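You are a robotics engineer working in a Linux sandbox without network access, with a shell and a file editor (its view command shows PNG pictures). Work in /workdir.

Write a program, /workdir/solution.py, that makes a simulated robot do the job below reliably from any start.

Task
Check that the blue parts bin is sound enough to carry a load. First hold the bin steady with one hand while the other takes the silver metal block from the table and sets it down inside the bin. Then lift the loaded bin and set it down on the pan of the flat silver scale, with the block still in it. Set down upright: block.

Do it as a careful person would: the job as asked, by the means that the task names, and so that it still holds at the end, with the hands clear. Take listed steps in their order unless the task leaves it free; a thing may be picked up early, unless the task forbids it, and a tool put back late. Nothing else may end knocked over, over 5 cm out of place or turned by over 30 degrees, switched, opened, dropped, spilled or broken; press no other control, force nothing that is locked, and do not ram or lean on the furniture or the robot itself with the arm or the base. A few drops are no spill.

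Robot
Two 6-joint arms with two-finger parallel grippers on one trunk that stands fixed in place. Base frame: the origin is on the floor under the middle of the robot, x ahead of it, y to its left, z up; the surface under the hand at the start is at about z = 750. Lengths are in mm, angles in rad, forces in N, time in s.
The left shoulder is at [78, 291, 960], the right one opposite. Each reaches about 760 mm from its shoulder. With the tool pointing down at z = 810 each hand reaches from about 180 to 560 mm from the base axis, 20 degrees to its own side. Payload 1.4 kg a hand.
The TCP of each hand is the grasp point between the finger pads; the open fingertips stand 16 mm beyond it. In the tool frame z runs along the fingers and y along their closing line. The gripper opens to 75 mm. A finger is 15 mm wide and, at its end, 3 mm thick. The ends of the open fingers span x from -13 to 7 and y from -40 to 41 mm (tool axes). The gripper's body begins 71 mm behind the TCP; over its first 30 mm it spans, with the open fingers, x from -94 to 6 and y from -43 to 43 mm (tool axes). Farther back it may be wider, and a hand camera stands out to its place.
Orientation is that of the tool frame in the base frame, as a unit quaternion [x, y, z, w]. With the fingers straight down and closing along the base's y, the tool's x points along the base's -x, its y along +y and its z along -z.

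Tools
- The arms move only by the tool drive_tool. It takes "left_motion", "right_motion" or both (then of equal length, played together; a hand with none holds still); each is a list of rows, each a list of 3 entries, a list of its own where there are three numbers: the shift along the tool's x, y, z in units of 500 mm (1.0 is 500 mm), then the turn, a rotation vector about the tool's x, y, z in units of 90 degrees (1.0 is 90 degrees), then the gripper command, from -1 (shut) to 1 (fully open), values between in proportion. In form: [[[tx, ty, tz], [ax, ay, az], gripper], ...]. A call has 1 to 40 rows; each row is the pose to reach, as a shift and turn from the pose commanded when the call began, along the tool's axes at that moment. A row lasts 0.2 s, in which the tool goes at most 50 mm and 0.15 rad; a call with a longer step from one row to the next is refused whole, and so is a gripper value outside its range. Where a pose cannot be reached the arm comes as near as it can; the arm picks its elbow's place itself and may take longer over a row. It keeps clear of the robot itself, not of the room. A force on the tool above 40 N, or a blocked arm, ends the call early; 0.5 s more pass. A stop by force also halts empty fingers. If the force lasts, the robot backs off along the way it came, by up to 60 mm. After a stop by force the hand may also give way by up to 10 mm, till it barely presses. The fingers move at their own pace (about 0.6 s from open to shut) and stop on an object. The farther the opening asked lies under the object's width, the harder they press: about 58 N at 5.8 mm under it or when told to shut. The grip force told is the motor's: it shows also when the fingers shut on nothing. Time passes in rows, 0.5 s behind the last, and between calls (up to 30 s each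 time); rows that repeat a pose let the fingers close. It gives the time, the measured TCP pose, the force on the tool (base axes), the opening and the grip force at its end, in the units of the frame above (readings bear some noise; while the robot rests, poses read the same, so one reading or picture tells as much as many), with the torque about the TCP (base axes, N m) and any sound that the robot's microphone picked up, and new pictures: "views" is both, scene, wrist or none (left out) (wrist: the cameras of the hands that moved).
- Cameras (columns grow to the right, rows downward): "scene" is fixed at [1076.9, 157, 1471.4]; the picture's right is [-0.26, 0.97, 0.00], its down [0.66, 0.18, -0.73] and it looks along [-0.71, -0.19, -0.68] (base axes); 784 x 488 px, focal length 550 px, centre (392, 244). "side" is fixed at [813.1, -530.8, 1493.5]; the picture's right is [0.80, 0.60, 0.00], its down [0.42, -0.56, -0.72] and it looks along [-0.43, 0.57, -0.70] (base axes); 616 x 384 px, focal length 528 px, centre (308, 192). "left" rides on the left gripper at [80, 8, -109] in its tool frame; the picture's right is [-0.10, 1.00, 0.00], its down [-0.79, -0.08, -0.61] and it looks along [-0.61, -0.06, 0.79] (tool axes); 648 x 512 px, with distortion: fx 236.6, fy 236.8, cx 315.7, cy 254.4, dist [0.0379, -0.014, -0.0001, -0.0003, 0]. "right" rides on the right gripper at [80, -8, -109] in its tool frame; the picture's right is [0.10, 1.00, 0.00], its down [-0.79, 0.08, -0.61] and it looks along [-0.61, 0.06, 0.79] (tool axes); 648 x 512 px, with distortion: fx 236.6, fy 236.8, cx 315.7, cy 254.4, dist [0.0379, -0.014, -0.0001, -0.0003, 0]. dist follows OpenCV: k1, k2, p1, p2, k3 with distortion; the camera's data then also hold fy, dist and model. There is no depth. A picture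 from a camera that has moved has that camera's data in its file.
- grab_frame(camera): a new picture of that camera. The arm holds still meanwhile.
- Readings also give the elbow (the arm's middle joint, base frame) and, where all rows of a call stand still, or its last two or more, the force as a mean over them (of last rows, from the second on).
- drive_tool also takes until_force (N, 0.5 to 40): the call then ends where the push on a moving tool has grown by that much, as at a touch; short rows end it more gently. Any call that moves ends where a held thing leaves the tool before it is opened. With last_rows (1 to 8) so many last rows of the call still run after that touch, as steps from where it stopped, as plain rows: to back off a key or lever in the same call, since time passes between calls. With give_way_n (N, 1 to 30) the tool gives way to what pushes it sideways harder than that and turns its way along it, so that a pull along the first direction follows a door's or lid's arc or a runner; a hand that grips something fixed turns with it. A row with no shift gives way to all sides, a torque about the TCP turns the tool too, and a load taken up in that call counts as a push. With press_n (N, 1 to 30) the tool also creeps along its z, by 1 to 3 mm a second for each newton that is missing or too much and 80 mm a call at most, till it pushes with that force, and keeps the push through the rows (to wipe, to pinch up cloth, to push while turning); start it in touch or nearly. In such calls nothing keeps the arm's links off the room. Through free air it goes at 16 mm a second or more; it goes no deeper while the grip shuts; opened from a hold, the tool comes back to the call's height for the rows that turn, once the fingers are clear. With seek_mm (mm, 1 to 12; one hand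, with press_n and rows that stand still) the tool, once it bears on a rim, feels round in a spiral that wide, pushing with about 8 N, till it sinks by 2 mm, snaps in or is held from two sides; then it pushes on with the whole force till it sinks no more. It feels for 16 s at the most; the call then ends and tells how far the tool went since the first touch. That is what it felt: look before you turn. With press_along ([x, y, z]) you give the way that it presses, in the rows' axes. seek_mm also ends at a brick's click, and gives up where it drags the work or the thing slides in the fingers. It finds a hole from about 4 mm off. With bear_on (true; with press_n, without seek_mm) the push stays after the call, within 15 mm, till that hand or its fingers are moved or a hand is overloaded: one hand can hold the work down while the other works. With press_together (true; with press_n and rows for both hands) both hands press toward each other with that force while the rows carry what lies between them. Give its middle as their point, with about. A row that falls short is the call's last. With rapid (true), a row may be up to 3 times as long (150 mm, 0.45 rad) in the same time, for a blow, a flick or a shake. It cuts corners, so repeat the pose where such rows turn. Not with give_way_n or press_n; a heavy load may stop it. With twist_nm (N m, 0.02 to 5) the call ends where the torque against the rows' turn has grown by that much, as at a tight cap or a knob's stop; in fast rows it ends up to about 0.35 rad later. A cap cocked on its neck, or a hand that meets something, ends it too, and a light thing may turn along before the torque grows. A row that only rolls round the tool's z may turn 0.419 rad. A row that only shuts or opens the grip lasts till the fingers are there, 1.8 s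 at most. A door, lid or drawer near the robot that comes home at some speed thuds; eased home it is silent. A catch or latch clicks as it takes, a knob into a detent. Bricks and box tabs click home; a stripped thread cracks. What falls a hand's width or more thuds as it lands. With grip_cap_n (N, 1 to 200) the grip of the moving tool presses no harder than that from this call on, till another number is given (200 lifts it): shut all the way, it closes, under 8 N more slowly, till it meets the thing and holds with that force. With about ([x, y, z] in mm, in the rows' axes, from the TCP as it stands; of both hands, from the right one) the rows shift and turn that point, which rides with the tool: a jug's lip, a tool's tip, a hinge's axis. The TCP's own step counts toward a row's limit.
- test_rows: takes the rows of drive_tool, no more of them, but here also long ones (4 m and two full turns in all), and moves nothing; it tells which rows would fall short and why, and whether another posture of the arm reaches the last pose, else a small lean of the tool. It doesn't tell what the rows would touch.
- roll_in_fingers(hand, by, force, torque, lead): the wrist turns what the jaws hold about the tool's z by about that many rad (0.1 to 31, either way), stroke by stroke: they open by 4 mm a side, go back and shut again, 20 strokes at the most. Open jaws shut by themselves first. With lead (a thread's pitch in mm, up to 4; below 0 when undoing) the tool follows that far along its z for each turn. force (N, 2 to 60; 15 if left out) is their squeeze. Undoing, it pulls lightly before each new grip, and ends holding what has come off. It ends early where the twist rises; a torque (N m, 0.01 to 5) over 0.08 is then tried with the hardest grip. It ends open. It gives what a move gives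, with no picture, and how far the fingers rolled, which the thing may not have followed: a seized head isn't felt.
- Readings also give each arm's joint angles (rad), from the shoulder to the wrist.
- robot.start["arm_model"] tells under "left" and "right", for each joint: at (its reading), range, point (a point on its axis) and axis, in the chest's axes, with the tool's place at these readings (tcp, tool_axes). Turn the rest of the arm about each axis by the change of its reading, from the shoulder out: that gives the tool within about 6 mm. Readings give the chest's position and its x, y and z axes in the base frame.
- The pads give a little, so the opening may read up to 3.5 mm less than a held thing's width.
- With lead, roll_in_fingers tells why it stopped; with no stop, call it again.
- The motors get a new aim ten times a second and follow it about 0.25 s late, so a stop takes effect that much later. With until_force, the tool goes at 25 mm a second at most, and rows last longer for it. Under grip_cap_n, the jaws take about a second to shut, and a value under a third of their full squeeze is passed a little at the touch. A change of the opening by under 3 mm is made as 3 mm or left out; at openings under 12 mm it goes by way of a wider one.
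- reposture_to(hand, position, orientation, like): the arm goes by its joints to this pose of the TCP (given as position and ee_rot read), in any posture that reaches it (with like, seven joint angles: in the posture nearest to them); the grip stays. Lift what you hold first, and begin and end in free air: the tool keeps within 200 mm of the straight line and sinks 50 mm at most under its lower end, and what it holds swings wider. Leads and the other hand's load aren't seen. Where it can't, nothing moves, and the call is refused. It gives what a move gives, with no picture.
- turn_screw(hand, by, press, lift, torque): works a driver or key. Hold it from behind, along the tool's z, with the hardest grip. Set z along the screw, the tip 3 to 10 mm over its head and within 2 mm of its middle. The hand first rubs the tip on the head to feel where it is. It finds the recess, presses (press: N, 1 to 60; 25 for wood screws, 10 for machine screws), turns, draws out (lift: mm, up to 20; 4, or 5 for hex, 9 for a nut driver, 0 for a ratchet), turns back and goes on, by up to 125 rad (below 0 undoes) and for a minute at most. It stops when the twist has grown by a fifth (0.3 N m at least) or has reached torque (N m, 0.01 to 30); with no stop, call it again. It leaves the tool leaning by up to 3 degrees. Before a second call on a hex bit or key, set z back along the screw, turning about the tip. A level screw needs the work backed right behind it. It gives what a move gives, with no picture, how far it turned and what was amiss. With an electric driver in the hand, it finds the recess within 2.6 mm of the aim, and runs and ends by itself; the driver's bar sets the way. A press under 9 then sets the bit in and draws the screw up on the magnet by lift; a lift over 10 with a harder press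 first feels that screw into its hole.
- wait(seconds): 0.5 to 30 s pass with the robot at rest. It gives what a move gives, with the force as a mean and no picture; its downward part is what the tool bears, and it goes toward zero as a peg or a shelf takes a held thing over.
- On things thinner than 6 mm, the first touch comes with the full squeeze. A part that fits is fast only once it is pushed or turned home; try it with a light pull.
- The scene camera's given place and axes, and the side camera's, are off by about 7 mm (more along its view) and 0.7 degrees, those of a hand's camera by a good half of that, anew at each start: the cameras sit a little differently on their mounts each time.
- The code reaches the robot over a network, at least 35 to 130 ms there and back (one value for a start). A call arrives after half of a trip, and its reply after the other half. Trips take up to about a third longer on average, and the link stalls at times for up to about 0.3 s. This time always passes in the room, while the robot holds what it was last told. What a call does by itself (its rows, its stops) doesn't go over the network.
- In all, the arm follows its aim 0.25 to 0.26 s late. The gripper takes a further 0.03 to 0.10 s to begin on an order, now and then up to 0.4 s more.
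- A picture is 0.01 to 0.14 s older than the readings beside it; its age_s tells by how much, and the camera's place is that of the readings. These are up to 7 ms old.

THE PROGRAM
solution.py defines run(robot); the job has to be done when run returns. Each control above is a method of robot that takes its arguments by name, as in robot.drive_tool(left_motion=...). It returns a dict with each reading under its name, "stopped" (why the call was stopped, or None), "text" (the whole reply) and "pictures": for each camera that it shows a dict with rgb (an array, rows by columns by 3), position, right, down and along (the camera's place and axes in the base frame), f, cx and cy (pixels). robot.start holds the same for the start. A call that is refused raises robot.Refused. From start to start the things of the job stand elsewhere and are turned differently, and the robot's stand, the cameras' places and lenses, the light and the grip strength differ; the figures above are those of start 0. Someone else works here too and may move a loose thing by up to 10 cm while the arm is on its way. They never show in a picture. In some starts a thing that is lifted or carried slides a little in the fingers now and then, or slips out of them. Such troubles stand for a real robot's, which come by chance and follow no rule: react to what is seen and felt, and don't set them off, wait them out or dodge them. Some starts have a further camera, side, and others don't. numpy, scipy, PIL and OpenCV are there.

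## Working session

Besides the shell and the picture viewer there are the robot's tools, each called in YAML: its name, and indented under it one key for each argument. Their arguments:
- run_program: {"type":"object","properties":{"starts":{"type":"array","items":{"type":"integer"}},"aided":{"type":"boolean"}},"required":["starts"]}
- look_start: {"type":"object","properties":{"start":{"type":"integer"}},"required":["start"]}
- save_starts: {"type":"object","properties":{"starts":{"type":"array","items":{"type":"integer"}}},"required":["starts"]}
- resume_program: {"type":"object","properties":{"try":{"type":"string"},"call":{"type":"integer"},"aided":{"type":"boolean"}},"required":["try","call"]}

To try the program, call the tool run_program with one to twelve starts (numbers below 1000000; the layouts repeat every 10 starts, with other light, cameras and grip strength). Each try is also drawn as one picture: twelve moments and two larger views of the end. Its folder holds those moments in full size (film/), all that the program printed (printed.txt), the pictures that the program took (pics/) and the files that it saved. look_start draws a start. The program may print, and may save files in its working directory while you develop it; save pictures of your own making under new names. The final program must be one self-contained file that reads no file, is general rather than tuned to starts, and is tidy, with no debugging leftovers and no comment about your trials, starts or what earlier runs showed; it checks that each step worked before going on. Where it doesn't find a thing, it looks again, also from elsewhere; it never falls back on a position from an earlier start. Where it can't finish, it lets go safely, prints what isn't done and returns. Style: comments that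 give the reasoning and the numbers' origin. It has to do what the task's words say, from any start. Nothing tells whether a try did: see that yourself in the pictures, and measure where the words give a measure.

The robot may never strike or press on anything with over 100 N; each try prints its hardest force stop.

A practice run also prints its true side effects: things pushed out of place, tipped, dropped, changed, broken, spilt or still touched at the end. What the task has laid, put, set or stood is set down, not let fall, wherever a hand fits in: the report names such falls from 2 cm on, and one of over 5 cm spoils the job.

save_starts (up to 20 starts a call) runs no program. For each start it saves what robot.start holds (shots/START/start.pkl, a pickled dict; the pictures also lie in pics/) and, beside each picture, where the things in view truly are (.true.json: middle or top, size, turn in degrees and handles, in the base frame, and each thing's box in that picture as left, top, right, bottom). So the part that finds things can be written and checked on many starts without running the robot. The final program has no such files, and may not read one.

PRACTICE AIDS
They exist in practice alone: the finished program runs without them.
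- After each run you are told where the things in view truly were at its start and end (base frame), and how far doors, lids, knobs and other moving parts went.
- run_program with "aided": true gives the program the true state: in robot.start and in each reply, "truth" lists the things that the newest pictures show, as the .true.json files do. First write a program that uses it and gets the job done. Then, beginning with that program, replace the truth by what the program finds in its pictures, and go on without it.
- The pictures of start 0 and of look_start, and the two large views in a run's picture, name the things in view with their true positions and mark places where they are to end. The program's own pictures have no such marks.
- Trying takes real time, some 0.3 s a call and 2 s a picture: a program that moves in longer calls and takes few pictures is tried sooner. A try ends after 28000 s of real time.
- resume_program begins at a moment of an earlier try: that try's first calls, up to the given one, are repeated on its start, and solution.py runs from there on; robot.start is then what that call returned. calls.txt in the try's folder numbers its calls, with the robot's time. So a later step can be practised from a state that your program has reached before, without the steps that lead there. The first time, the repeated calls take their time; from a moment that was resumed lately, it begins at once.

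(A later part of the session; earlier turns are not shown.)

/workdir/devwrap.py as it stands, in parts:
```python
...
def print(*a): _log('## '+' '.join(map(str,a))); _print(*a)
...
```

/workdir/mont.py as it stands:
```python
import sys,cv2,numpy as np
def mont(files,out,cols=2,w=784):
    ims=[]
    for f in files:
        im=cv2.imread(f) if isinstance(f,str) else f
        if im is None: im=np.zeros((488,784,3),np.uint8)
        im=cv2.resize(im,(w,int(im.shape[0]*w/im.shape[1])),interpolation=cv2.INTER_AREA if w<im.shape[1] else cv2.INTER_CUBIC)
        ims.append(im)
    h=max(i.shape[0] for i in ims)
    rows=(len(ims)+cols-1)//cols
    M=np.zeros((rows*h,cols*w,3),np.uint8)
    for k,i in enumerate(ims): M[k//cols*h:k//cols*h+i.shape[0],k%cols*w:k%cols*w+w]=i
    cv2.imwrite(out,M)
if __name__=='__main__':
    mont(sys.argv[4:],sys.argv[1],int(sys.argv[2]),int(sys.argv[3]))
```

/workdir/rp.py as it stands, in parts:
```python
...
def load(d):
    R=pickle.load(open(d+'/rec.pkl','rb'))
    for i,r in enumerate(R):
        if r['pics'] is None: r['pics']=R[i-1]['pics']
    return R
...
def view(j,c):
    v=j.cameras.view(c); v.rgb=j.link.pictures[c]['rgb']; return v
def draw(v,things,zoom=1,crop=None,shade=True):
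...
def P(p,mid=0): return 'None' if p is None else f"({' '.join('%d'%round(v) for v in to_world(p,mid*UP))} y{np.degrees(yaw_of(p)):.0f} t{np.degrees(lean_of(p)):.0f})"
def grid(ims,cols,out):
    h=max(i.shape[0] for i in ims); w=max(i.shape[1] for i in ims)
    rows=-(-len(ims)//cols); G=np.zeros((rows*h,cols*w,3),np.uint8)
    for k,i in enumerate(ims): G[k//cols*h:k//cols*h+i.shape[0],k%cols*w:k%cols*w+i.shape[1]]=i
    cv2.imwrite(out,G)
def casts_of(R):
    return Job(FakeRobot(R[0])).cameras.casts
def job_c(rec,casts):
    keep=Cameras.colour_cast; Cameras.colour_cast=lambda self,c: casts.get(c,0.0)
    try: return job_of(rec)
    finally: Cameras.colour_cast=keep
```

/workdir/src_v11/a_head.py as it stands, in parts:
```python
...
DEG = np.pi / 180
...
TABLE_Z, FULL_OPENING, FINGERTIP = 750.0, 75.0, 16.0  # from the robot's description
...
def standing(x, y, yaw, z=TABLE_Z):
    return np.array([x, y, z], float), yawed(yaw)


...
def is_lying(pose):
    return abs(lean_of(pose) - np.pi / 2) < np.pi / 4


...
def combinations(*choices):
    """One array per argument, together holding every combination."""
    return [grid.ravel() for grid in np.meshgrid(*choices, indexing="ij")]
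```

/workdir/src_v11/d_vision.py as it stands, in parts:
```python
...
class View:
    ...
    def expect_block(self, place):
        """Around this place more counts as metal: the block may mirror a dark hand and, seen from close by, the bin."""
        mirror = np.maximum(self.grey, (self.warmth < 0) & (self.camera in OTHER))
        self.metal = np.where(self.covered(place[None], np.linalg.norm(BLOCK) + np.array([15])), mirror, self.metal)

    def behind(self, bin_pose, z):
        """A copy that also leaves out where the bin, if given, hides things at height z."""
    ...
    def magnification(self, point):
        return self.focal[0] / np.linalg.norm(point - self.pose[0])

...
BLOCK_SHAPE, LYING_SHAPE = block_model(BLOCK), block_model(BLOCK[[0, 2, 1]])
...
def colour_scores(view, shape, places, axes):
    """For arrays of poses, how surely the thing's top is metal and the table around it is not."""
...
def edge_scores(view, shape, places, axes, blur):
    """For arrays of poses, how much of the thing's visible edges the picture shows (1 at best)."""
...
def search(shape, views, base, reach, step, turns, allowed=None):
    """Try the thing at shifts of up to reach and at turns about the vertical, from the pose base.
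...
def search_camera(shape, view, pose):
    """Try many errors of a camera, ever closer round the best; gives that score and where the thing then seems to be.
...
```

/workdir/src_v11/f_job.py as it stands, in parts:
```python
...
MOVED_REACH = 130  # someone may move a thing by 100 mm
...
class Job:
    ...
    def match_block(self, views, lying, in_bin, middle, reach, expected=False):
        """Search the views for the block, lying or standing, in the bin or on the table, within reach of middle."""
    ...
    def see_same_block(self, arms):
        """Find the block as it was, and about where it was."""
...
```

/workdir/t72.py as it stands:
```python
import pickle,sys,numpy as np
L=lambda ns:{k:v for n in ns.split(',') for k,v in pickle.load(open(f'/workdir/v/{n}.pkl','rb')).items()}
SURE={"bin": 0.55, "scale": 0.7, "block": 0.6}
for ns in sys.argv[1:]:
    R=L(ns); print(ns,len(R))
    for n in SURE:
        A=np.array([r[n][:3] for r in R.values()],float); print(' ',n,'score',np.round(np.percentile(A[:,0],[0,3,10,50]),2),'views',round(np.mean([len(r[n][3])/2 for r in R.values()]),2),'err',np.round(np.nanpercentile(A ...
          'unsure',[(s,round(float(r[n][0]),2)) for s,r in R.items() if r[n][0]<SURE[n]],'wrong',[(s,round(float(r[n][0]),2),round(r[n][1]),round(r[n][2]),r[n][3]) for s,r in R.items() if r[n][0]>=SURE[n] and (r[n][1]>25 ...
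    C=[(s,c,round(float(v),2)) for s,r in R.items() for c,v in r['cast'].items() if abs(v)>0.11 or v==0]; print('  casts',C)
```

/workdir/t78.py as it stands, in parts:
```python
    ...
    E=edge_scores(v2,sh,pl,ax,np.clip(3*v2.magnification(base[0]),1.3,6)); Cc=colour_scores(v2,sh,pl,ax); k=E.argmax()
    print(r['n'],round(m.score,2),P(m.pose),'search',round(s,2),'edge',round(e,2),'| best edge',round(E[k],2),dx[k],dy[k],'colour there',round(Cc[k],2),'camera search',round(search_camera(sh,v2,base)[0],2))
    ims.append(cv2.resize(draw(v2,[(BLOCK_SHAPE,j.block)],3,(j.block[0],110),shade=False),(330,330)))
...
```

run_program:
  starts: [70,71,73,74,75]
  aided: true

```text
start 70: the program ran to its end; ended at 405 s after 298 calls; force stops 0; side effects: none; picture: runs/054_start70/film.png
truly, at the start (base frame, mm): blue parts bin middle [491.0, -40.0, 812.0], turned -103.0 degrees; short test block middle [273.0, -114.0, 787.0], turned 56.0 degrees; cover bin top [491.0, -40.0, 754.0], turned -103.0 degrees; parts scale pan top [677.0, 143.0, 768.0], turned -135.0 degrees; usb stick middle [316.0, -340.0, 754.0], turned -65.0 degrees; speed dial middle [488.0, -350.0, 804.0], turned to 70.0 degrees (shut 0.0, open 70.0); probe button middle [517.0, -319.0, 798.0], slid to -0.0 (shut 0.0, open 3.0); parts scale tare button middle [565.0, 178.0, 769.0], slid to -0.0 (shut 0.0, open 2.0); down button middle [538.0, -293.0, 798.0], slid to -0.0 (shut 0.0, open 3.0); power switch middle [573.0, -264.0, 798.0], turned to 20.0 degrees (shut 0.0, open 20.0); cycle button middle [539.0, -337.0, 798.0], slid to -0.0 (shut 0.0, open 3.0); up button middle [560.0, -311.0, 798.0], slid to -0.0 (shut 0.0, open 3.0); jog box middle [558.0, -330.0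, 773.0], turned -129.0 degrees; emergency stop middle [534.0, -387.0, 815.0], slid to 0.0 (shut 0.0, open 7.0); parts scale middle [665.0, 156.0, 759.0], turned -135.0 degrees
truly, at the end (base frame, mm): blue parts bin middle [683.0, 134.0, 830.0], turned -51.0 degrees; short test block middle [712.0, 166.0, 809.0], turned -63.0 degrees; cover bin top [683.0, 134.0, 772.0], turned -51.0 degrees; usb stick middle [316.0, -340.0, 754.0], turned -65.0 degrees; speed dial middle [488.0, -350.0, 804.0], turned to 70.0 degrees (shut 0.0, open 70.0); probe button middle [517.0, -319.0, 798.0], slid to -0.0 (shut 0.0, open 3.0); emergency stop middle [534.0, -387.0, 815.0], slid to 0.0 (shut 0.0, open 7.0); down button middle [538.0, -293.0, 798.0], slid to -0.0 (shut 0.0, open 3.0); cycle button middle [539.0, -337.0, 798.0], slid to -0.0 (shut 0.0, open 3.0); up button middle [560.0, -311.0, 798.0], slid to -0.0 (shut 0.0, open 3.0); jog box middle [558.0, -330.0, 773.0], turned -129.0 degrees; power switch middle [573.0, -264.0, 798.0], turned to 20.0 degrees (shut 0.0, open 20.0); parts scale tare button middle [565.0, 178.0, 769.0], slid to -0.0 (shut 0.0, open 2.0); parts scale middle [665.0, 156.0, 759.0], turned -135.0 degrees
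truly, parts that move: speed dial turns from 0 (shut) to 70 (open) degrees: 70 at the start, 70 to 70 on the way, 70 at the end; probe button slides from 0 (shut) to 3 (open) mm: -0 at the start, -0 to -0 on the way, -0 at the end; parts scale tare button slides from 0 (shut) to 2 (open) mm: -0 at the start, -0 to -0 on the way, -0 at the end; down button slides from 0 (shut) to 3 (open) mm: -0 at the start, -0 to -0 on the way, -0 at the end; power switch turns from 0 (shut) to 20 (open) degrees: 20 at the start, 20 to 20 on the way, 20 at the end; cycle button slides from 0 (shut) to 3 (open) mm: -0 at the start, -0 to -0 on the way, -0 at the end; up button slides from 0 (shut) to 3 (open) mm: -0 at the start, -0 to -0 on the way, -0 at the end; emergency stop slides from 0 (shut) to 7 (open) mm: 0 at the start, 0 to 0 on the way, 0 at the end
Trouble: it slipped out of the right hand.
Trouble: the block is not where it was.
Trouble: it slipped (injected).
Trouble: it slipped (injected).
Trouble: it slipped out of the right hand.
Trouble: something keeps the right hand from the block.
Trouble: something keeps the right hand from the block.
Done: the bin stands on the scale's pan with the block upright in it.

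start 71: the program ran to its end; ended at 171 s after 137 calls; force stops 0; side effects: none; picture: runs/054_start71/film.png
truly, at the start (base frame, mm): blue parts bin middle [523.0, 33.0, 812.0], turned 21.0 degrees; short test block middle [269.0, -54.0, 787.0], turned -87.0 degrees; cover bin top [523.0, 33.0, 754.0], turned 21.0 degrees; parts scale pan top [677.0, 214.0, 768.0], turned -135.0 degrees; usb stick middle [316.0, -269.0, 754.0], turned -65.0 degrees; parts scale tare button middle [565.0, 248.0, 769.0], slid to -0.0 (shut 0.0, open 2.0); speed dial middle [488.0, -279.0, 804.0], turned to 70.0 degrees (shut 0.0, open 70.0); probe button middle [517.0, -248.0, 798.0], slid to -0.0 (shut 0.0, open 3.0); down button middle [538.0, -223.0, 798.0], slid to -0.0 (shut 0.0, open 3.0); power switch middle [573.0, -193.0, 798.0], turned to 20.0 degrees (shut 0.0, open 20.0); cycle button middle [539.0, -266.0, 798.0], slid to -0.0 (shut 0.0, open 3.0); up button middle [560.0, -241.0, 798.0], slid to -0.0 (shut 0.0, open 3.0); parts scale middle [665.0, 226.0, 759.0], turned -135.0 degrees; jog box middle [558.0, -259.0, 773.0], turned -129.0 degrees; emergency stop middle [534.0, -317.0, 815.0], slid to 0.0 (shut 0.0, open 7.0)
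truly, at the end (base frame, mm): blue parts bin middle [681.0, 216.0, 830.0], turned 18.0 degrees; short test block middle [700.0, 163.0, 809.0], turned -163.0 degrees; cover bin top [681.0, 216.0, 772.0], turned 18.0 degrees; parts scale pan top [677.0, 214.0, 768.0], turned -135.0 degrees; speed dial middle [488.0, -279.0, 804.0], turned to 70.0 degrees (shut 0.0, open 70.0); usb stick middle [316.0, -269.0, 754.0], turned -65.0 degrees; emergency stop middle [534.0, -317.0, 815.0], slid to 0.0 (shut 0.0, open 7.0); probe button middle [517.0, -248.0, 798.0], slid to -0.0 (shut 0.0, open 3.0); cycle button middle [539.0, -266.0, 798.0], slid to -0.0 (shut 0.0, open 3.0); down button middle [538.0, -223.0, 798.0], slid to -0.0 (shut 0.0, open 3.0); up button middle [560.0, -241.0, 798.0], slid to -0.0 (shut 0.0, open 3.0); jog box middle [558.0, -259.0, 773.0], turned -129.0 degrees; power switch middle [573.0, -193.0, 798.0], turned to 20.0 degrees (shut 0.0, open 20.0); parts scale tare button middle [565.0, 248.0, 769.0], slid to -0.0 (shut 0.0, open 2.0); parts scale middle [665.0, 226.0, 759.0], turned -135.0 degrees
truly, parts that move: parts scale tare button slides from 0 (shut) to 2 (open) mm: -0 at the start, -0 to -0 on the way, -0 at the end; speed dial turns from 0 (shut) to 70 (open) degrees: 70 at the start, 70 to 70 on the way, 70 at the end; probe button slides from 0 (shut) to 3 (open) mm: -0 at the start, -0 to -0 on the way, -0 at the end; down button slides from 0 (shut) to 3 (open) mm: -0 at the start, -0 to -0 on the way, -0 at the end; power switch turns from 0 (shut) to 20 (open) degrees: 20 at the start, 20 to 20 on the way, 20 at the end; cycle button slides from 0 (shut) to 3 (open) mm: -0 at the start, -0 to -0 on the way, -0 at the end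; up button slides from 0 (shut) to 3 (open) mm: -0 at the start, -0 to -0 on the way, -0 at the end; emergency stop slides from 0 (shut) to 7 (open) mm: 0 at the start, 0 to 0 on the way, 0 at the end
Trouble: it slipped (injected).
Done: the bin stands on the scale's pan with the block upright in it.

start 73: the program ran to its end; ended at 171 s after 137 calls; force stops 0; side effects: none; picture: runs/054_start73/film.png
truly, at the start (base frame, mm): blue parts bin middle [413.0, -61.0, 812.0], turned -160.0 degrees; short test block middle [228.0, -272.0, 787.0], turned 118.0 degrees; cover bin top [413.0, -61.0, 754.0], turned -160.0 degrees; parts scale pan top [677.0, 72.0, 768.0], turned -135.0 degrees; parts scale tare button middle [565.0, 107.0, 769.0], slid to -0.0 (shut 0.0, open 2.0); usb stick middle [316.0, -411.0, 754.0], turned -65.0 degrees; speed dial middle [488.0, -421.0, 804.0], turned to 70.0 degrees (shut 0.0, open 70.0); probe button middle [517.0, -390.0, 798.0], slid to -0.0 (shut 0.0, open 3.0); down button middle [538.0, -364.0, 798.0], slid to -0.0 (shut 0.0, open 3.0); power switch middle [573.0, -335.0, 798.0], turned to 20.0 degrees (shut 0.0, open 20.0); cycle button middle [539.0, -408.0, 798.0], slid to -0.0 (shut 0.0, open 3.0); up button middle [560.0, -382.0, 798.0], slid to -0.0 (shut 0.0, open 3.0); parts scale middle [665.0, 85.0, 759.0], turned -135.0 degrees; jog box middle [558.0, -401.0, 773.0], turned -129.0 degrees; emergency stop middle [534.0, -458.0, 815.0], slid to 0.0 (shut 0.0, open 7.0)
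truly, at the end (base frame, mm): blue parts bin middle [683.0, 84.0, 830.0], turned -164.0 degrees; short test block middle [684.0, 36.0, 809.0], turned -119.0 degrees; cover bin top [683.0, 84.0, 772.0], turned -164.0 degrees; usb stick middle [316.0, -411.0, 754.0], turned -65.0 degrees; speed dial middle [488.0, -421.0, 804.0], turned to 70.0 degrees (shut 0.0, open 70.0); probe button middle [517.0, -390.0, 798.0], slid to -0.0 (shut 0.0, open 3.0); down button middle [538.0, -364.0, 798.0], slid to -0.0 (shut 0.0, open 3.0); cycle button middle [539.0, -408.0, 798.0], slid to -0.0 (shut 0.0, open 3.0); emergency stop middle [534.0, -458.0, 815.0], slid to 0.0 (shut 0.0, open 7.0); up button middle [560.0, -382.0, 798.0], slid to -0.0 (shut 0.0, open 3.0); power switch middle [573.0, -335.0, 798.0], turned to 20.0 degrees (shut 0.0, open 20.0); jog box middle [558.0, -401.0, 773.0], turned -129.0 degrees; parts scale tare button middle [565.0, 107.0, 769.0], slid to -0.0 (shut 0.0, open 2.0)
truly, parts that move: parts scale tare button slides from 0 (shut) to 2 (open) mm: -0 at the start, -0 to -0 on the way, -0 at the end; speed dial turns from 0 (shut) to 70 (open) degrees: 70 at the start, 70 to 70 on the way, 70 at the end; probe button slides from 0 (shut) to 3 (open) mm: -0 at the start, -0 to -0 on the way, -0 at the end; down button slides from 0 (shut) to 3 (open) mm: -0 at the start, -0 to -0 on the way, -0 at the end; power switch turns from 0 (shut) to 20 (open) degrees: 20 at the start, 20 to 20 on the way, 20 at the end; cycle button slides from 0 (shut) to 3 (open) mm: -0 at the start, -0 to -0 on the way, -0 at the end; up button slides from 0 (shut) to 3 (open) mm: -0 at the start, -0 to -0 on the way, -0 at the end; emergency stop slides from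 0 (shut) to 7 (open) mm: 0 at the start, 0 to 0 on the way, 0 at the end
Trouble: it slipped (injected).
Done: the bin stands on the scale's pan with the block upright in it.

start 74: the program ran to its end; ended at 1010 s after 720 calls; force stops 1, the hardest at 44 N; side effects: none; picture: runs/054_start74/film.png
truly, at the start (base frame, mm): blue parts bin middle [491.0, -56.0, 812.0], turned 77.0 degrees; short test block middle [359.0, -187.0, 787.0], turned -56.0 degrees; cover bin top [491.0, -56.0, 754.0], turned 77.0 degrees; parts scale pan top [677.0, 143.0, 768.0], turned -135.0 degrees; usb stick middle [316.0, -340.0, 754.0], turned -65.0 degrees; parts scale tare button middle [565.0, 178.0, 769.0], slid to -0.0 (shut 0.0, open 2.0); speed dial middle [488.0, -350.0, 804.0], turned to 70.0 degrees (shut 0.0, open 70.0); probe button middle [517.0, -319.0, 798.0], slid to -0.0 (shut 0.0, open 3.0); down button middle [538.0, -293.0, 798.0], slid to -0.0 (shut 0.0, open 3.0); power switch middle [573.0, -264.0, 798.0], turned to 20.0 degrees (shut 0.0, open 20.0); cycle button middle [539.0, -337.0, 798.0], slid to -0.0 (shut 0.0, open 3.0); up button middle [560.0, -311.0, 798.0], slid to -0.0 (shut 0.0, open 3.0); jog box middle [558.0, -330.0, 773.0], turned -129.0 degrees; emergency stop middle [534.0, -387.0, 815.0], slid to 0.0 (shut 0.0, open 7.0); parts scale middle [665.0, 156.0, 759.0], turned -135.0 degrees
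truly, at the end (base frame, mm): blue parts bin middle [423.0, 37.0, 812.0], turned 62.0 degrees; short test block middle [294.0, -182.0, 787.0], turned 31.0 degrees; cover bin top [423.0, 37.0, 754.0], turned 62.0 degrees; parts scale pan top [677.0, 143.0, 768.0], turned -135.0 degrees; usb stick middle [316.0, -340.0, 754.0], turned -65.0 degrees; speed dial middle [488.0, -350.0, 804.0], turned to 70.0 degrees (shut 0.0, open 70.0); probe button middle [517.0, -319.0, 798.0], slid to -0.0 (shut 0.0, open 3.0); emergency stop middle [534.0, -387.0, 815.0], slid to 0.0 (shut 0.0, open 7.0); down button middle [538.0, -293.0, 798.0], slid to -0.0 (shut 0.0, open 3.0); cycle button middle [539.0, -337.0, 798.0], slid to -0.0 (shut 0.0, open 3.0); up button middle [560.0, -311.0, 798.0], slid to -0.0 (shut 0.0, open 3.0); jog box middle [558.0, -330.0, 773.0], turned -129.0 degrees; power switch middle [573.0, -264.0, 798.0], turned to 20.0 degrees (shut 0.0, open 20.0); parts scale tare button middle [565.0, 178.0, 769.0], slid to -0.0 (shut 0.0, open 2.0); parts scale middle [665.0, 156.0, 759.0], turned -135.0 degrees
truly, parts that move: parts scale tare button slides from 0 (shut) to 2 (open) mm: -0 at the start, -0 to -0 on the way, -0 at the end; speed dial turns from 0 (shut) to 70 (open) degrees: 70 at the start, 70 to 70 on the way, 70 at the end; probe button slides from 0 (shut) to 3 (open) mm: -0 at the start, -0 to -0 on the way, -0 at the end; down button slides from 0 (shut) to 3 (open) mm: -0 at the start, -0 to -0 on the way, -0 at the end; power switch turns from 0 (shut) to 20 (open) degrees: 20 at the start, 20 to 20 on the way, 20 at the end; cycle button slides from 0 (shut) to 3 (open) mm: -0 at the start, -0 to -0 on the way, -0 at the end;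 up button slides from 0 (shut) to 3 (open) mm: -0 at the start, -0 to -0 on the way, -0 at the end; emergency stop slides from 0 (shut) to 7 (open) mm: 0 at the start, 0 to 0 on the way, 0 at the end
Trouble: it slipped (injected).
Trouble: it slipped out of the right hand.
Trouble: what the right hand holds does not get down to its place.
While clearing the hands: what the right hand holds does not get down to its place.
While clearing the hands: the right arm stopped: stopped in row 5 (right hand): the force on the tool passed its limit at 44 N (the readings are from after the stop); the commanded pose is now the measured one.
Trouble: the block is not where it was.
Trouble: it slipped (injected).
Trouble: the right hand does not see the block.
Trouble: the right hand does not see the block.
Trouble: the right hand does not see the block.
Trouble: the right hand does not see the block.
Trouble: the right hand does not see the block.
Trouble: the right hand does not see the block.
Trouble: the right hand does not see the block.
Trouble: the right hand does not see the block.
Trouble: the right hand does not see the block.
Trouble: the right hand does not see the block.
Trouble: the right hand does not see the block.
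Trouble: the right hand does not see the block.
Not done: the block does not stand in the bin, and the loaded bin is not on the scale's pan.

start 75: the program ran to its end; ended at 332 s after 253 calls; force stops 0; side effects: none; picture: runs/054_start75/film.png
truly, at the start (base frame, mm): blue parts bin middle [438.0, -13.0, 812.0], turned -115.0 degrees; short test block middle [259.0, -96.0, 787.0], turned -86.0 degrees; cover bin top [438.0, -13.0, 754.0], turned -115.0 degrees; parts scale pan top [677.0, 143.0, 768.0], turned -135.0 degrees; parts scale tare button middle [565.0, 177.0, 769.0], slid to -0.0 (shut 0.0, open 2.0); usb stick middle [316.0, -340.0, 754.0], turned -65.0 degrees; speed dial middle [488.0, -350.0, 804.0], turned to 70.0 degrees (shut 0.0, open 70.0); probe button middle [517.0, -319.0, 798.0], slid to -0.0 (shut 0.0, open 3.0); down button middle [538.0, -293.0, 798.0], slid to -0.0 (shut 0.0, open 3.0); power switch middle [573.0, -264.0, 798.0], turned to 20.0 degrees (shut 0.0, open 20.0); cycle button middle [539.0, -337.0, 798.0], slid to -0.0 (shut 0.0, open 3.0); parts scale middle [665.0, 156.0, 759.0], turned -135.0 degrees; up button middle [560.0, -312.0, 798.0], slid to -0.0 (shut 0.0, open 3.0); emergency stop middle [534.0, -387.0, 815.0], slid to 0.0 (shut 0.0, open 7.0); jog box middle [558.0, -330.0, 773.0], turned -129.0 degrees
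truly, at the end (base frame, mm): blue parts bin middle [681.0, 131.0, 830.0], turned -44.0 degrees; short test block middle [706.0, 168.0, 809.0], turned -43.0 degrees; cover bin top [681.0, 131.0, 772.0], turned -44.0 degrees; parts scale pan top [677.0, 143.0, 768.0], turned -135.0 degrees; usb stick middle [316.0, -340.0, 754.0], turned -65.0 degrees; speed dial middle [488.0, -350.0, 804.0], turned to 70.0 degrees (shut 0.0, open 70.0); probe button middle [517.0, -319.0, 798.0], slid to -0.0 (shut 0.0, open 3.0); emergency stop middle [534.0, -387.0, 815.0], slid to 0.0 (shut 0.0, open 7.0); down button middle [538.0, -293.0, 798.0], slid to -0.0 (shut 0.0, open 3.0); cycle button middle [539.0, -337.0, 798.0], slid to -0.0 (shut 0.0, open 3.0); up button middle [560.0, -312.0, 798.0], slid to -0.0 (shut 0.0, open 3.0); jog box middle [558.0, -330.0, 773.0], turned -129.0 degrees; power switch middle [573.0, -264.0, 798.0], turned to 20.0 degrees (shut 0.0, open 20.0); parts scale middle [665.0, 156.0, 759.0], turned -135.0 degrees
truly, parts that move: parts scale tare button slides from 0 (shut) to 2 (open) mm: -0 at the start, -0 to -0 on the way, -0 at the end; speed dial turns from 0 (shut) to 70 (open) degrees: 70 at the start, 70 to 70 on the way, 70 at the end; probe button slides from 0 (shut) to 3 (open) mm: -0 at the start, -0 to -0 on the way, -0 at the end; down button slides from 0 (shut) to 3 (open) mm: -0 at the start, -0 to -0 on the way, -0 at the end; power switch turns from 0 (shut) to 20 (open) degrees: 20 at the start, 20 to 20 on the way, 20 at the end; cycle button slides from 0 (shut) to 3 (open) mm: -0 at the start, -0 to -0 on the way, -0 at the end; up button slides from 0 (shut) to 3 (open) mm: -0 at the start, -0 to -0 on the way,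 -0 at the end; emergency stop slides from 0 (shut) to 7 (open) mm: 0 at the start, 0 to 0 on the way, 0 at the end
Trouble: it slipped out of the right hand.
Trouble: it slipped (injected).
Trouble: it slipped out of the right hand.
Trouble: the block is not where it was.
Done: the bin stands on the scale's pan with the block upright in it.
```

```bash
cd /workdir; grep -v "see_bin\|see_footing\|see_scale" runs/054_start74/log.txt | cut -c1-190 | head -110
```

```text
0 0s see_block 1.51 (362 -189 787 y33 t0) [359 -187 787 y-56 t0] sc si le[-3,-1,0,-1,-1,-1] ri[1,5,4,2,-2,0]
0 0s make_out_block 1.51 (362 -189 787 y33 t0) [359 -187 787 y-56 t0] sc si le[-3,-1,0,-1,-1,-1] ri[1,5,4,2,-2,0]
11 23s approach left [492.3  19.  851.8] z [ 8.2 -1.8 -5.4] F [-3.4, 2.0, 1.2]
12 25s take bin left open 2.8 grip [ 72.6  20.6 101.8] 57
19 28s see_same_block 1.48 (361 -186 787 y34 t0) [359 -187 787 y-56 t0] sc si ri[-4,-3,8,-1,-4,1]
23 31s see_same_block 1.04 (362 -187 788 y35 t0) [359 -187 787 y-56 t0] si ri[-5,-3,9,0,-4,1]
24 34s approach right [ 363.1 -186.5  814.4] z [ 4.7  3.4 -8.1] F [1.0, -1.1, 1.9]
25 36s take block right open 35.8 grip [ 1.3 -0.6 26.9] 35
FAULT
  SND ['heard: thud']
## Trouble: it slipped (injected).
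37 51s see_block 1.10 (358 -184 787 y36 t0) [355 -186 787 y-55 t0] si ri[-4,-11,8,-2,-5,1]
37 51s make_out_block 1.10 (358 -184 787 y36 t0) [355 -186 787 y-55 t0] si ri[-4,-11,8,-2,-5,1]
37 51s find_top known True (358 -184 787 y36 t0) [355 -186 787 y-55 t0]
41 55s see_same_block 1.51 (357 -186 787 y36 t0) [355 -186 787 y-55 t0] sc si ri[-4,-6,9,0,-4,1]
45 58s see_same_block 1.10 (358 -186 788 y36 t0) [355 -186 787 y-55 t0] si ri[-5,-4,9,0,-4,1]
46 61s approach right [ 359.4 -186.   815. ] z [ 4.7  3.4 -8.1] F [0.5, -0.4, 1.3]
47 63s take block right open 35.8 grip [ 1.7 -0.9 27.5] 35
  STOP stopped in row 8 (right hand): the held thing left the tool; the commanded pose is now the measured one
## Trouble: it slipped out of the right hand.
55 71s see_block 1.38 (315 -183 768 y20 t90) [312 -184 768 y-82 t90] sc si ri[-5,-10,7,-2,-4,0]
55 71s make_out_block 1.38 (315 -183 768 y20 t90) [312 -184 768 y-82 t90] sc si ri[-5,-10,7,-2,-4,0]
56 78s look_at True right [ 312.4 -164.8  768. ] [-0.1  0.7  0.7]
59 78s see_same_block 1.27 (315 -183 768 y28 t90) [312 -184 768 y-82 t90] sc si
61 85s find_top known False (315 -183 768 y20 t90) [312 -184 768 y-82 t90]
64 85s wipe_block False (315 -183 768 y20 t90) [312 -184 768 y-82 t90]
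68 90s see_same_block 1.83 (315 -183 768 y38 t90) [312 -184 768 y-82 t90] sc si ri[-6,2,5,1,-5,0]
72 92s see_same_block 1.12 (315 -183 768 y137 t90) [312 -184 768 y-82 t90] si ri[-6,3,4,1,-5,0]
74 96s approach right [ 314.8 -183.   772.1] z [  0.  -0. -10.] F [-0.6, -0.7, 0.9]
75 98s take block right open 35.8 grip [4.1 0.6 0.6] 90
78 101s watch_block 0.67 (316 -181 820 y-178 t93) [313 -181 819 y-82 t93] grip [ 6.1 -1.7  0.4] 93
80 110s watch_block 0.64 (328 -237 825 y-64 t92) [336 -239 829 y11 t91] grip [ 6.5 -2.4 -0.5] 94
## Trouble: what the right hand holds does not get down to its place.
## While clearing the hands: what the right hand holds does not get down to its place.
  STOP stopped in row 5 (right hand): the force on the tool passed its limit at 44 N (the readings are from after the stop); the commanded pose is now the measured one
## While clearing the hands: the right arm stopped: stopped in row 5 (right hand): the force on the tool passed its limit at 44 N (the readings are from after the stop); the commanded pose i
105 161s set_down (305 -187 768 y137 t90) held (304 -187 790 y6 t89) F [0.1, -0.8, 22.1]
112 170s see_block 1.52 (305 -188 768 y9 t90) [303 -189 768 y-82 t90] sc si ri[-6,-12,8,-2,-5,0]
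112 170s make_out_block 1.52 (305 -188 768 y9 t90) [303 -189 768 y-82 t90] sc si ri[-6,-12,8,-2,-5,0]
113 179s look_at True right [ 302.7 -170.6  768. ] [-0.1  0.7  0.7]
116 179s see_same_block 1.25 (305 -188 768 y-9 t90) [303 -189 768 y-82 t90] sc si
118 186s find_top known False (305 -188 768 y9 t90) [303 -189 768 y-82 t90]
121 186s wipe_block False (305 -188 768 y9 t90) [303 -189 768 y-82 t90]
125 190s see_same_block 1.71 (305 -189 768 y6 t90) [303 -189 768 y-82 t90] sc si ri[-6,1,5,1,-4,1]
129 193s see_same_block 1.00 (350 -152 768 y-40 t90) [346 -152 768 y-84 t90] si ri[-6,2,5,1,-4,1]
## Trouble: the block is not where it was.
135 200s see_block 1.13 (350 -147 768 y-52 t90) [346 -152 768 y-84 t90] si ri[-4,-8,7,-2,-5,0]
135 200s make_out_block 1.13 (350 -147 768 y-52 t90) [346 -152 768 y-84 t90] si ri[-4,-8,7,-2,-5,0]
136 208s look_at True right [ 347.9 -129.2  768. ] [-0.1  0.7  0.7]
139 208s see_same_block 1.69 (349 -149 768 y-65 t90) [346 -152 768 y-84 t90] sc si ri[-4,10,7,2,-5,0]
141 215s find_top known False (350 -147 768 y-52 t90) [346 -152 768 y-84 t90]
144 215s wipe_block False (350 -147 768 y-52 t90) [346 -152 768 y-84 t90]
152 224s wipe_block False (350 -147 768 y-52 t90) [346 -152 768 y-84 t90]
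156 232s see_same_block 1.30 (348 -148 768 y-9 t90) [346 -152 768 y-84 t90] si le[5,8,-4,2,-1,-1]
160 235s see_same_block 1.38 (348 -148 768 y45 t90) [346 -152 768 y-84 t90] si le[6,8,-4,2,-1,-2]
162 240s approach left [ 337.1 -149.4  776.3] z [ 5.2  0.4 -8.5] F [-0.3, 4.5, 1.2]
163 242s take block left open 35.8 grip [ 8.3 -0.8 11.2] 58
FAULT
  SND ['heard: thud']
## Trouble: it slipped (injected).
  SHORT ['left hand out of reach, approached as far as the arm can: row 3 (row 3: joint 4 at its end (1 is at the shoulder); short by 7.0 mm and 0.0 rad)']
178 264s see_block 1.53 (350 -152 768 y-24 t90) [346 -157 768 y-85 t90] si le[-3,8,0,0,-1,-2] ri[-4,-10,6,-2,-4,1]
178 264s make_out_block 1.53 (350 -152 768 y-24 t90) [346 -157 768 y-85 t90] si le[-3,8,0,0,-1,-2] ri[-4,-10,6,-2,-4,1]
178 264s find_top known False (350 -152 768 y-24 t90) [346 -157 768 y-85 t90]
187 279s approach right [ 449.7 -114.9  853.2] z [ 3.3 -0.8 -9.4] F [2.5, 1.3, 0.7]
188 281s take bin right open 2.8 grip [-72.   29.3 103.2] 20
191 281s wipe_block False (350 -152 768 y-24 t90) [346 -157 768 y-85 t90]
199 291s wipe_block False (350 -152 768 y-24 t90) [346 -157 768 y-85 t90]
203 299s see_same_block 1.20 (351 -155 768 y71 t90) [346 -157 768 y-85 t90] si le[4,8,-6,0,-3,-2]
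207 301s see_same_block 1.28 (349 -155 768 y99 t90) [346 -157 768 y-85 t90] si le[6,8,-3,0,-3,-2]
209 306s approach left [ 337.4 -157.6  778.2] z [ 5.2  0.4 -8.5] F [-0.5, 3.0, 2.1]
210 307s take block left open 35.8 grip [10.2 -1.9 12.3] 58
213 311s watch_block 0.66 (343 -158 820 y-15 t89) [344 -161 819 y-84 t89] grip [10.1  0.3  7.5] 59
217 325s watch_block 0.62 (301 -182 825 y120 t0) [293 -177 817 y31 t3] grip [11.8 -0.1  8.8] 59
221 331s set_down (300 -180 788 y120 t0) held (302 -186 794 y120 t2) F [-0.8, 0.7, 4.7]
229 341s see_block 1.41 (296 -179 787 y120 t0) [294 -182 787 y31 t0] si le[1,11,0,-1,-1,-2] ri[-12,-10,8,-1,-5,-1]
229 341s make_out_block 1.41 (296 -179 787 y120 t0) [294 -182 787 y31 t0] si le[1,11,0,-1,-1,-2] ri[-12,-10,8,-1,-5,-1]
229 341s find_top known True (296 -179 787 y120 t0) [294 -182 787 y31 t0]
238 357s approach left [499.4  37.2 852.4] z [ 8.2 -2.1 -5.3] F [-4.3, 2.5, 1.7]
239 359s take bin left open 2.8 grip [ 71.8  21.6 102.4] 58
246 366s see_same_block 0.99 (295 -178 787 y120 t0) [294 -182 787 y31 t0] sc si
250 369s see_same_block 0.91 (295 -178 788 y120 t0) [294 -182 787 y31 t0] sc si
## Trouble: the right hand does not see the block.
256 377s see_block 1.23 (295 -178 787 y120 t0) [294 -182 787 y31 t0] sc si ri[-5,-7,8,-2,-5,1]
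256 377s make_out_block 1.23 (295 -178 787 y120 t0) [294 -182 787 y31 t0] sc si ri[-5,-7,8,-2,-5,1]
264 391s see_block 1.55 (296 -178 787 y120 t0) [294 -182 787 y31 t0] sc si le[-3,8,0,-1,-1,-2] ri[-5,-8,9,-2,-5,1]
264 391s make_out_block 1.55 (296 -178 787 y120 t0) [294 -182 787 y31 t0] sc si le[-3,8,0,-1,-1,-2] ri[-5,-8,9,-2,-5,1]
273 407s approach left [503.1  36.2 852.6] z [ 8.2 -2.2 -5.4] F [-2.7, 0.8, 1.5]
274 409s take bin left open 2.8 grip [ 73.1  21.4 102.6] 58
281 416s see_same_block 0.98 (294 -177 787 y120 t0) [294 -182 787 y31 t0] sc si
285 419s see_same_block 0.91 (295 -177 788 y120 t0) [294 -182 787 y31 t0] sc si
## Trouble: the right hand does not see the block.
291 427s see_block 1.08 (296 -176 788 y120 t0) [294 -182 787 y31 t0] si ri[-5,-10,9,-2,-5,1]
291 427s make_out_block 1.08 (296 -176 788 y120 t0) [294 -182 787 y31 t0] si ri[-5,-10,9,-2,-5,1]
299 441s see_block 1.36 (297 -177 787 y120 t0) [294 -182 787 y31 t0] si le[-4,9,0,-1,-1,-1] ri[-5,-10,8,-2,-5,1]
299 441s make_out_block 1.36 (297 -177 787 y120 t0) [294 -182 787 y31 t0] si le[-4,9,0,-1,-1,-1] ri[-5,-10,8,-2,-5,1]
308 458s approach left [505.3  39.2 851.8] z [ 8.1 -2.3 -5.4] F [-4.2, 2.3, 0.8]
309 459s take bin left open 2.8 grip [ 72.9  21.3 101.8] 58
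316 466s see_same_block 0.94 (295 -176 787 y120 t0) [294 -182 787 y31 t0] sc si
320 469s see_same_block 0.90 (295 -176 787 y121 t0) [294 -182 787 y31 t0] sc si
## Trouble: the right hand does not see the block.
326 477s see_block 0.97 (298 -176 788 y121 t0) [294 -182 787 y31 t0] si ri[-3,-7,9,-2,-5,1]
326 477s make_out_block 0.97 (298 -176 788 y121 t0) [294 -182 787 y31 t0] si ri[-3,-7,9,-2,-5,1]
334 490s see_block 1.40 (298 -176 787 y120 t0) [294 -182 787 y31 t0] si le[-4,8,1,0,-1,-1] ri[-3,-8,8,-2,-5,1]
334 490s make_out_block 1.40 (298 -176 787 y120 t0) [294 -182 787 y31 t0] si le[-4,8,1,0,-1,-1] ri[-3,-8,8,-2,-5,1]
343 507s approach left [508.5  42.4 851.5] z [ 8.1 -2.5 -5.4] F [-4.3, 1.5, 1.1]
344 509s take bin left open 2.8 grip [ 72.1  22.  101.5] 58
351 516s see_same_block 0.94 (295 -175 787 y120 t0) [294 -182 787 y31 t0] sc si
355 518s see_same_block 0.89 (295 -175 787 y120 t0) [294 -182 787 y31 t0] sc si
## Trouble: the right hand does not see the block.
```

```bash
cd /workdir && grep -v "see_bin\|see_footing\|see_scale\|watch_bin" runs/054_start70/log.txt | cut -c1-170 | head -100
```

```text
0 0s see_block 0.99 (270 -112 787 y-36 t0) [273 -114 787 y56 t0] si le[-5,2,1,0,-4,0] ri[2,3,2,0,-1,2]
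0 0s make_out_block 0.99 (270 -112 787 y-36 t0) [273 -114 787 y56 t0] si le[-5,2,1,0,-4,0] ri[2,3,2,0,-1,2]
12 22s approach left [458.4  44.6 851.3] z [ 8.2 -1.9 -5.4] F [-3.6, 1.7, 1.4]
13 24s take bin left open 2.6 grip [-73.2 -45.4 101.3] 58
20 32s see_same_block 1.03 (272 -115 788 y-34 t0) [273 -114 787 y56 t0] si ri[-6,10,1,-1,-3,2]
24 36s see_same_block 1.00 (270 -113 788 y-36 t0) [273 -114 787 y56 t0] si ri[-5,8,0,0,-3,2]
25 39s approach right [ 270.4 -111.1  814.7] z [-3.4  2.5 -9.1] F [-1.1, 0.2, 1.4]
26 41s take block right open 35.5 grip [-0.8  2.2 27.2] 25
  STOP stopped in row 8 (right hand): the held thing left the tool; the commanded pose is now the measured one
## Trouble: it slipped out of the right hand.
33 50s see_block 0.97 (218 -150 768 y-48 t90) [222 -152 768 y41 t90] si ri[-1,0,2,-2,-2,2]
33 50s make_out_block 0.97 (218 -150 768 y-48 t90) [222 -152 768 y41 t90] si ri[-1,0,2,-2,-2,2]
35 58s look_at True right [ 206.2 -136.6  768. ] [-0.5  0.5  0.7]
38 58s see_same_block 1.15 (218 -150 768 y-50 t90) [222 -152 768 y41 t90] sc si ri[-1,4,3,0,-2,2]
41 68s look_at True right [ 230.4 -163.3  768. ] [ 0.5 -0.5  0.7]
44 68s see_same_block 1.26 (219 -151 768 y-50 t90) [222 -152 768 y41 t90] sc si ri[-3,8,2,-1,-2,1]
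46 74s find_top known True (218 -150 768 y-48 t90) [222 -152 768 y41 t90]
49 74s wipe_block False (218 -150 768 y-48 t90) [222 -152 768 y41 t90]
53 78s see_same_block 1.20 (217 -150 768 y-49 t90) [222 -152 768 y41 t90] sc si ri[1,7,0,0,-1,1]
57 81s see_same_block 1.11 (222 -206 768 y-49 t90) [227 -207 768 y-138 t90] si ri[1,8,-1,-1,-2,1]
## Trouble: the block is not where it was.
63 87s see_block 0.83 (222 -203 768 y-48 t90) [227 -207 768 y-138 t90] si ri[-2,1,2,-1,-2,2]
63 87s make_out_block 0.83 (222 -203 768 y-48 t90) [227 -207 768 y-138 t90] si ri[-2,1,2,-1,-2,2]
63 87s wipe_block False (222 -203 768 y-48 t90) [227 -207 768 y-138 t90]
67 92s see_same_block 1.36 (221 -205 768 y-49 t90) [227 -207 768 y-138 t90] sc si ri[-1,6,1,0,-2,1]
71 95s see_same_block 0.85 (222 -205 768 y-49 t90) [227 -207 768 y-138 t90] ri[-1,6,0,0,-2,1]
72 98s approach right [ 221.9 -203.6  773.2] z [  0.    0.1 -10. ] F [-0.3, 0.8, 1.0]
73 100s take block right open 35.5 grip [-1.3  5.2 -1.3] 90
FAULT
## Trouble: it slipped (injected).
85 114s see_block 0.83 (222 -205 768 y-49 t90) [228 -206 768 y83 t90] si ri[-4,-2,1,-1,-2,2]
85 114s make_out_block 0.83 (222 -205 768 y-49 t90) [228 -206 768 y83 t90] si ri[-4,-2,1,-1,-2,2]
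86 120s look_at True right [ 210.4 -191.7  768. ] [-0.5  0.5  0.7]
89 120s see_same_block 1.39 (222 -206 768 y-49 t90) [228 -206 768 y83 t90] sc si ri[-4,7,1,1,-3,2]
92 129s look_at True right [ 234.  -218.9  768. ] [ 0.5 -0.5  0.7]
95 129s see_same_block 1.43 (222 -206 768 y-50 t90) [228 -206 768 y83 t90] sc si ri[-5,5,1,-1,-2,1]
97 135s find_top known True (222 -205 768 y-49 t90) [228 -206 768 y83 t90]
100 135s wipe_block False (222 -205 768 y-49 t90) [228 -206 768 y83 t90]
104 140s see_same_block 1.42 (221 -206 768 y-49 t90) [228 -206 768 y83 t90] sc si ri[-2,3,3,0,-1,1]
108 142s see_same_block 0.84 (221 -208 768 y-49 t90) [228 -206 768 y83 t90] ri[-2,3,0,0,-2,1]
109 145s approach right [ 221.8 -204.5  773.6] z [  0.    0.1 -10. ] F [-1.1, 0.2, 1.6]
110 147s take block right open 35.5 grip [-1.8  5.6 -2.6] 90
113 150s watch_block 0.75 (223 -206 824 y-50 t90) [230 -205 823 y-139 t90] grip [-1.7  4.1 -1.5] 90
FAULT
## Trouble: it slipped (injected).
124 169s see_block 1.55 (324 -234 768 y12 t90) [330 -234 768 y15 t90] sc si ri[-3,-2,1,-1,-2,2]
124 169s make_out_block 1.55 (324 -234 768 y12 t90) [330 -234 768 y15 t90] sc si ri[-3,-2,1,-1,-2,2]
124 169s find_top known True (324 -234 768 y12 t90) [330 -234 768 y15 t90]
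124 169s wipe_block False (324 -234 768 y12 t90) [330 -234 768 y15 t90]
128 177s see_same_block 1.67 (324 -235 768 y12 t90) [330 -234 768 y15 t90] sc si ri[-5,4,2,-1,-2,3]
132 180s see_same_block 1.05 (324 -235 768 y12 t90) [330 -234 768 y15 t90] sc ri[-5,4,1,-2,-3,3]
133 184s approach right [ 328.  -246.8  774.7] z [-1.1  6.  -7.9] F [1.3, 0.2, 1.2]
134 186s take block right open 35.5 grip [ 1.6  6.7 12.6] 53
137 188s watch_block 0.37 (325 -231 815 y12 t77) [332 -236 823 y155 t89] grip [-0.1 10.6 19.3] 40
  STOP stopped in row 23 (right hand): the held thing left the tool; the commanded pose is now the measured one
## Trouble: it slipped out of the right hand.
145 203s see_block 1.55 (359 -246 768 y30 t90) [364 -245 768 y30 t90] sc si ri[-3,-3,2,-1,-2,2]
145 203s make_out_block 1.55 (359 -246 768 y30 t90) [364 -245 768 y30 t90] sc si ri[-3,-3,2,-1,-2,2]
145 203s find_top known True (359 -246 768 y30 t90) [364 -245 768 y30 t90]
145 203s wipe_block False (359 -246 768 y30 t90) [364 -245 768 y30 t90]
149 213s see_same_block 1.91 (359 -246 768 y29 t90) [364 -245 768 y30 t90] sc si ri[-4,-2,-3,-2,-2,2]
153 216s see_same_block 1.53 (359 -246 768 y29 t90) [364 -245 768 y30 t90] sc si ri[-4,-2,-6,-2,-2,2]
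## Trouble: something keeps the right hand from the block.
160 229s see_block 1.60 (358 -238 768 y30 t90) [364 -245 768 y30 t90] sc si ri[0,1,2,-1,-1,2]
160 229s make_out_block 1.60 (358 -238 768 y30 t90) [364 -245 768 y30 t90] sc si ri[0,1,2,-1,-1,2]
160 229s wipe_block False (358 -238 768 y30 t90) [364 -245 768 y30 t90]
164 238s see_same_block 1.74 (359 -239 768 y29 t90) [364 -245 768 y30 t90] sc si ri[-2,4,-4,-1,-1,2]
168 241s see_same_block 1.37 (359 -239 768 y29 t90) [364 -245 768 y30 t90] sc si ri[-4,5,-7,-1,-1,2]
## Trouble: something keeps the right hand from the block.
175 254s see_block 1.66 (358 -238 768 y30 t90) [364 -245 768 y30 t90] sc si ri[0,0,3,-1,-1,3]
175 254s make_out_block 1.66 (358 -238 768 y30 t90) [364 -245 768 y30 t90] sc si ri[0,0,3,-1,-1,3]
175 254s wipe_block False (358 -238 768 y30 t90) [364 -245 768 y30 t90]
179 264s see_same_block 1.70 (358 -238 768 y29 t90) [364 -245 768 y30 t90] sc si ri[-2,3,-4,0,-1,2]
183 267s see_same_block 1.39 (359 -239 768 y29 t90) [364 -245 768 y30 t90] sc si ri[-4,5,-6,0,-1,2]
184 270s approach right [ 365.7 -249.3  782. ] z [-2.5  4.7 -8.5] F [-0.6, 0.3, 4.0]
185 272s take block right open 35.9 grip [ 1.2 14.  12.4] 58
188 275s watch_block 0.70 (359 -243 824 y29 t89) [363 -250 823 y114 t89] grip [ 1.6  9.8 11.1] 58
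191 285s watch_block 0.68 (360 -269 821 y40 t0) [364 -273 833 y129 t1] grip [ 1.6  9.9 11.4] 58
194 289s set_down (360 -270 788 y40 t0) held (356 -270 776 y40 t1) F [-1.8, -1.8, 1.4]
201 300s see_block 1.36 (355 -268 787 y39 t0) [360 -274 787 y129 t0] sc si ri[-6,4,1,-1,-2,1]
201 300s make_out_block 1.36 (355 -268 787 y39 t0) [360 -274 787 y129 t0] sc si ri[-6,4,1,-1,-2,1]
205 308s see_same_block 1.40 (353 -269 787 y36 t0) [360 -274 787 y129 t0] sc si ri[-3,6,4,-1,-1,1]
209 311s see_same_block 1.13 (353 -269 788 y36 t0) [360 -274 787 y129 t0] sc si ri[-4,6,4,-1,0,0]
210 314s approach right [ 356.  -269.3  813.9] z [ 3.5 -4.7 -8.1] F [-0.7, 0.7, 2.8]
211 316s take block right open 35.5 grip [ 2.3 -1.5 26.4] 36
214 321s watch_block 0.59 (353 -267 936 y37 t2) [358 -274 935 y128 t1] grip [ 2.2 -1.7 26.7] 37
218 333s watch_block 0.78 (525 -48 938 y151 t0) [530 -49 934 y-118 t2] grip [ 1.4 -1.2 25.8] 36
218 333s watch_rim 0.63 (525 -47 933 y151 t0) [530 -49 934 y-118 t2]
221 340s set_down (527 -48 792 y151 t0) held (529 -47 794 y151 t1) F [-2.5, -1.0, 5.2]
228 348s see_block 0.93 (529 -42 792 y152 t0) [535 -47 791 y-116 t0] sc si
228 348s make_out_block 0.93 (529 -42 792 y152 t0) [535 -47 791 y-116 t0] sc si
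290 395s set_down (681 137 768 y-51 t0) held (676 138 767 y-52 t1) F [-7.2, 3.7, 2.9]
298 404s see_block 1.05 (708 169 810 y-154 t0) [712 166 809 y-63 t0] sc si
298 404s make_out_block 1.05 (708 169 810 y-154 t0) [712 166 809 y-63 t0] sc si
## Done: the bin stands on the scale's pan with the block upright in it.
```

```bash
cd /workdir && export OMP_NUM_THREADS=1 OPENBLAS_NUM_THREADS=1 && python3 t72.py new3 new4; cat > t79.py <<'E'
from rp import *
R=load(sys.argv[1]); C=casts_of(R); ns=[int(a) for a in sys.argv[2:]]
ims=[]
for r in [r for r in R if r['name']=='see_same_block' and r['n'] in ns]:
    j=job_c(r,C); j.top_known=True; h=r['args'][0][0]
    arm=j.arms[h]
    v=view(j,h); v.expect_block(j.block[0]); ly=is_lying(j.block)
    m=j.match_block([v],ly,False,j.block[0],MOVED_REACH,True); f=j.see_same_block([arm])
    v2=v.behind(j.bin,TABLE_Z+36); v2.rgb=v.rgb
    last=j.block; long_way=last[1][:,2 if ly else 1]; sh=LYING_SHAPE if ly else BLOCK_SHAPE
    base=standing(*last[0][:2],np.arctan2(-long_way[0],long_way[1]),last[0][2])
    (s,own),=search(sh,[v2],base,130,6,np.arange(*((-90,90) if ly else (-40,50)),10)*DEG)
    dx,dy=combinations(np.arange(-30,31,3),np.arange(-30,31,3)); pl=base[0]+np.c_[dx,dy,0*dx]; ax=np.repeat(base[1][None],len(pl),0)
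    E=edge_scores(v2,sh,pl,ax,np.clip(3*v2.magnification(base[0]),1.3,6)); Cc=colour_scores(v2,sh,pl,ax); k=E.argmax()
    print(r['n'],'joint',round(f.score,2),[x.camera for x in f.views],'alone',round(m.score,2),P(m.pose),[np.r_[x.error[:3],np.degrees(x.error[3:])] for x in m.views],'search',round(s,2),P(own),'| best edge',round(E[k],2),dx[k],dy[k],'colour there',round(Cc[k],2),'camera search',round(search_camera(sh,v2,base)[0],2),'err',np.r_[v.error[:3],np.degrees(v.error[3:])],v.leeway[0])
    ims.append(cv2.resize(draw(v2,[(BLOCK_SHAPE,j.block)],3,(j.block[0],110),shade=False),(330,330)))
    v2.rgb=np.uint8(np.dstack([v2.metal*255,v2.open*120,v2.other*120]))
    ims.append(cv2.resize(draw(v2,[],3,(j.block[0],110),shade=False),(330,330)))
grid(ims,4,'v/o.png')
E
python3 t79.py runs/054_start74 246 250 281 285 59 116
```

```text
new3 80
  bin score [1.4  1.53 1.63 1.93] views 3.65 err [ 5.6  9.4 14.7] unsure [] wrong []
  scale score [1.17 1.36 1.44 1.72] views 2.75 err [ 5.6  9.9 16.9] unsure [] wrong []
  block score [0.55 0.94 1.14 1.46] views 3.6 err [ 5.4  8.6 15.2] unsure [(5106, 0.55)] wrong []
  casts [(5108, 'side', 0.0)]
new4 236
  bin score [1.22 1.4  1.58 1.91] views 3.65 err [ 5.   9.2 14.7] unsure [] wrong []
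  scale score [0.76 1.32 1.43 1.79] views 2.8 err [ 5.3  9.4 16.9] unsure [] wrong []
  block score [0.55 1.02 1.16 1.49] views 3.67 err [ 4.9  8.5 15.2] unsure [(5106, 0.55)] wrong []
  casts [(54, 'side', -0.12), (65, 'side', 0.22), (128, 'left', -0.16), (129, 'side', 0.0), (143, 'right', -0.14), (5000, 'side', 0.0), (5108, 'side', 0.0)]
59 joint 1.27 ['scene', 'side'] alone 0.7 (315 -215 768 y117 t90) [array([ -4.1, -12.3,   6.2,   1. ,  -3.1,   0.3])] search 0.7 (321 -225 768 y97 t0) | best edge 0.4 -9 -6 colour there 0.0 camera search 0.68 err [ -5.3 -10.4   7.3  -2.   -4.5   0.4] 9.0
116 joint 1.25 ['scene', 'side'] alone 0.69 (305 -222 768 y119 t90) [array([ -4.6, -14.1,   7.1,   1.5,  -2.8,   0.4])] search 0.69 (311 -230 768 y97 t0) | best edge 0.42 -6 -6 colour there 0.0 camera search 0.72 err [ -5.8 -12.3   7.8  -1.9  -4.6   0.5] 9.0
246 joint 0.99 ['scene', 'side'] alone 0.62 (292 -216 788 y120 t0) [array([-12.1, -11.6,   6.2,   1.3,  -4.6,  -0.5])] search 0.62 (296 -227 787 y120 t0) | best edge 0.3 -21 -9 colour there 0.0 camera search 0.65 err [-12.8  -9.5   7.7  -1.6  -5.   -0.4] 9.0
250 joint 0.91 ['scene', 'side'] alone 0.55 (292 -212 788 y119 t0) [array([-12.3, -11.2,   2.5,   1.7,  -4.1,  -0.4])] search 0.55 (295 -220 787 y120 t0) | best edge 0.32 -18 -9 colour there 0.0 camera search 0.63 err [-12.8  -9.5   7.7  -1.6  -5.   -0.4] 9.0
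281 joint 0.98 ['scene', 'side'] alone 0.65 (300 -218 788 y121 t0) [array([ -4.8, -10. ,   2.2,  -1. ,  -5. ,   0.5])] search 0.65 (302 -226 787 y120 t0) | best edge 0.33 -12 -12 colour there 0.0 camera search 0.57 err [-5.  -8.3  8.8 -2.2 -4.5  0.6] 9.0
285 joint 0.91 ['scene', 'side'] alone 0.61 (302 -212 788 y121 t0) [array([ -4. , -10.8,   1.7,   1.2,  -4.6,   0.5])] search 0.61 (306 -225 787 y120 t0) | best edge 0.34 -3 -21 colour there 0.0 camera search 0.59 err [-5.  -8.3  8.8 -2.2 -4.5  0.6] 9.0
```

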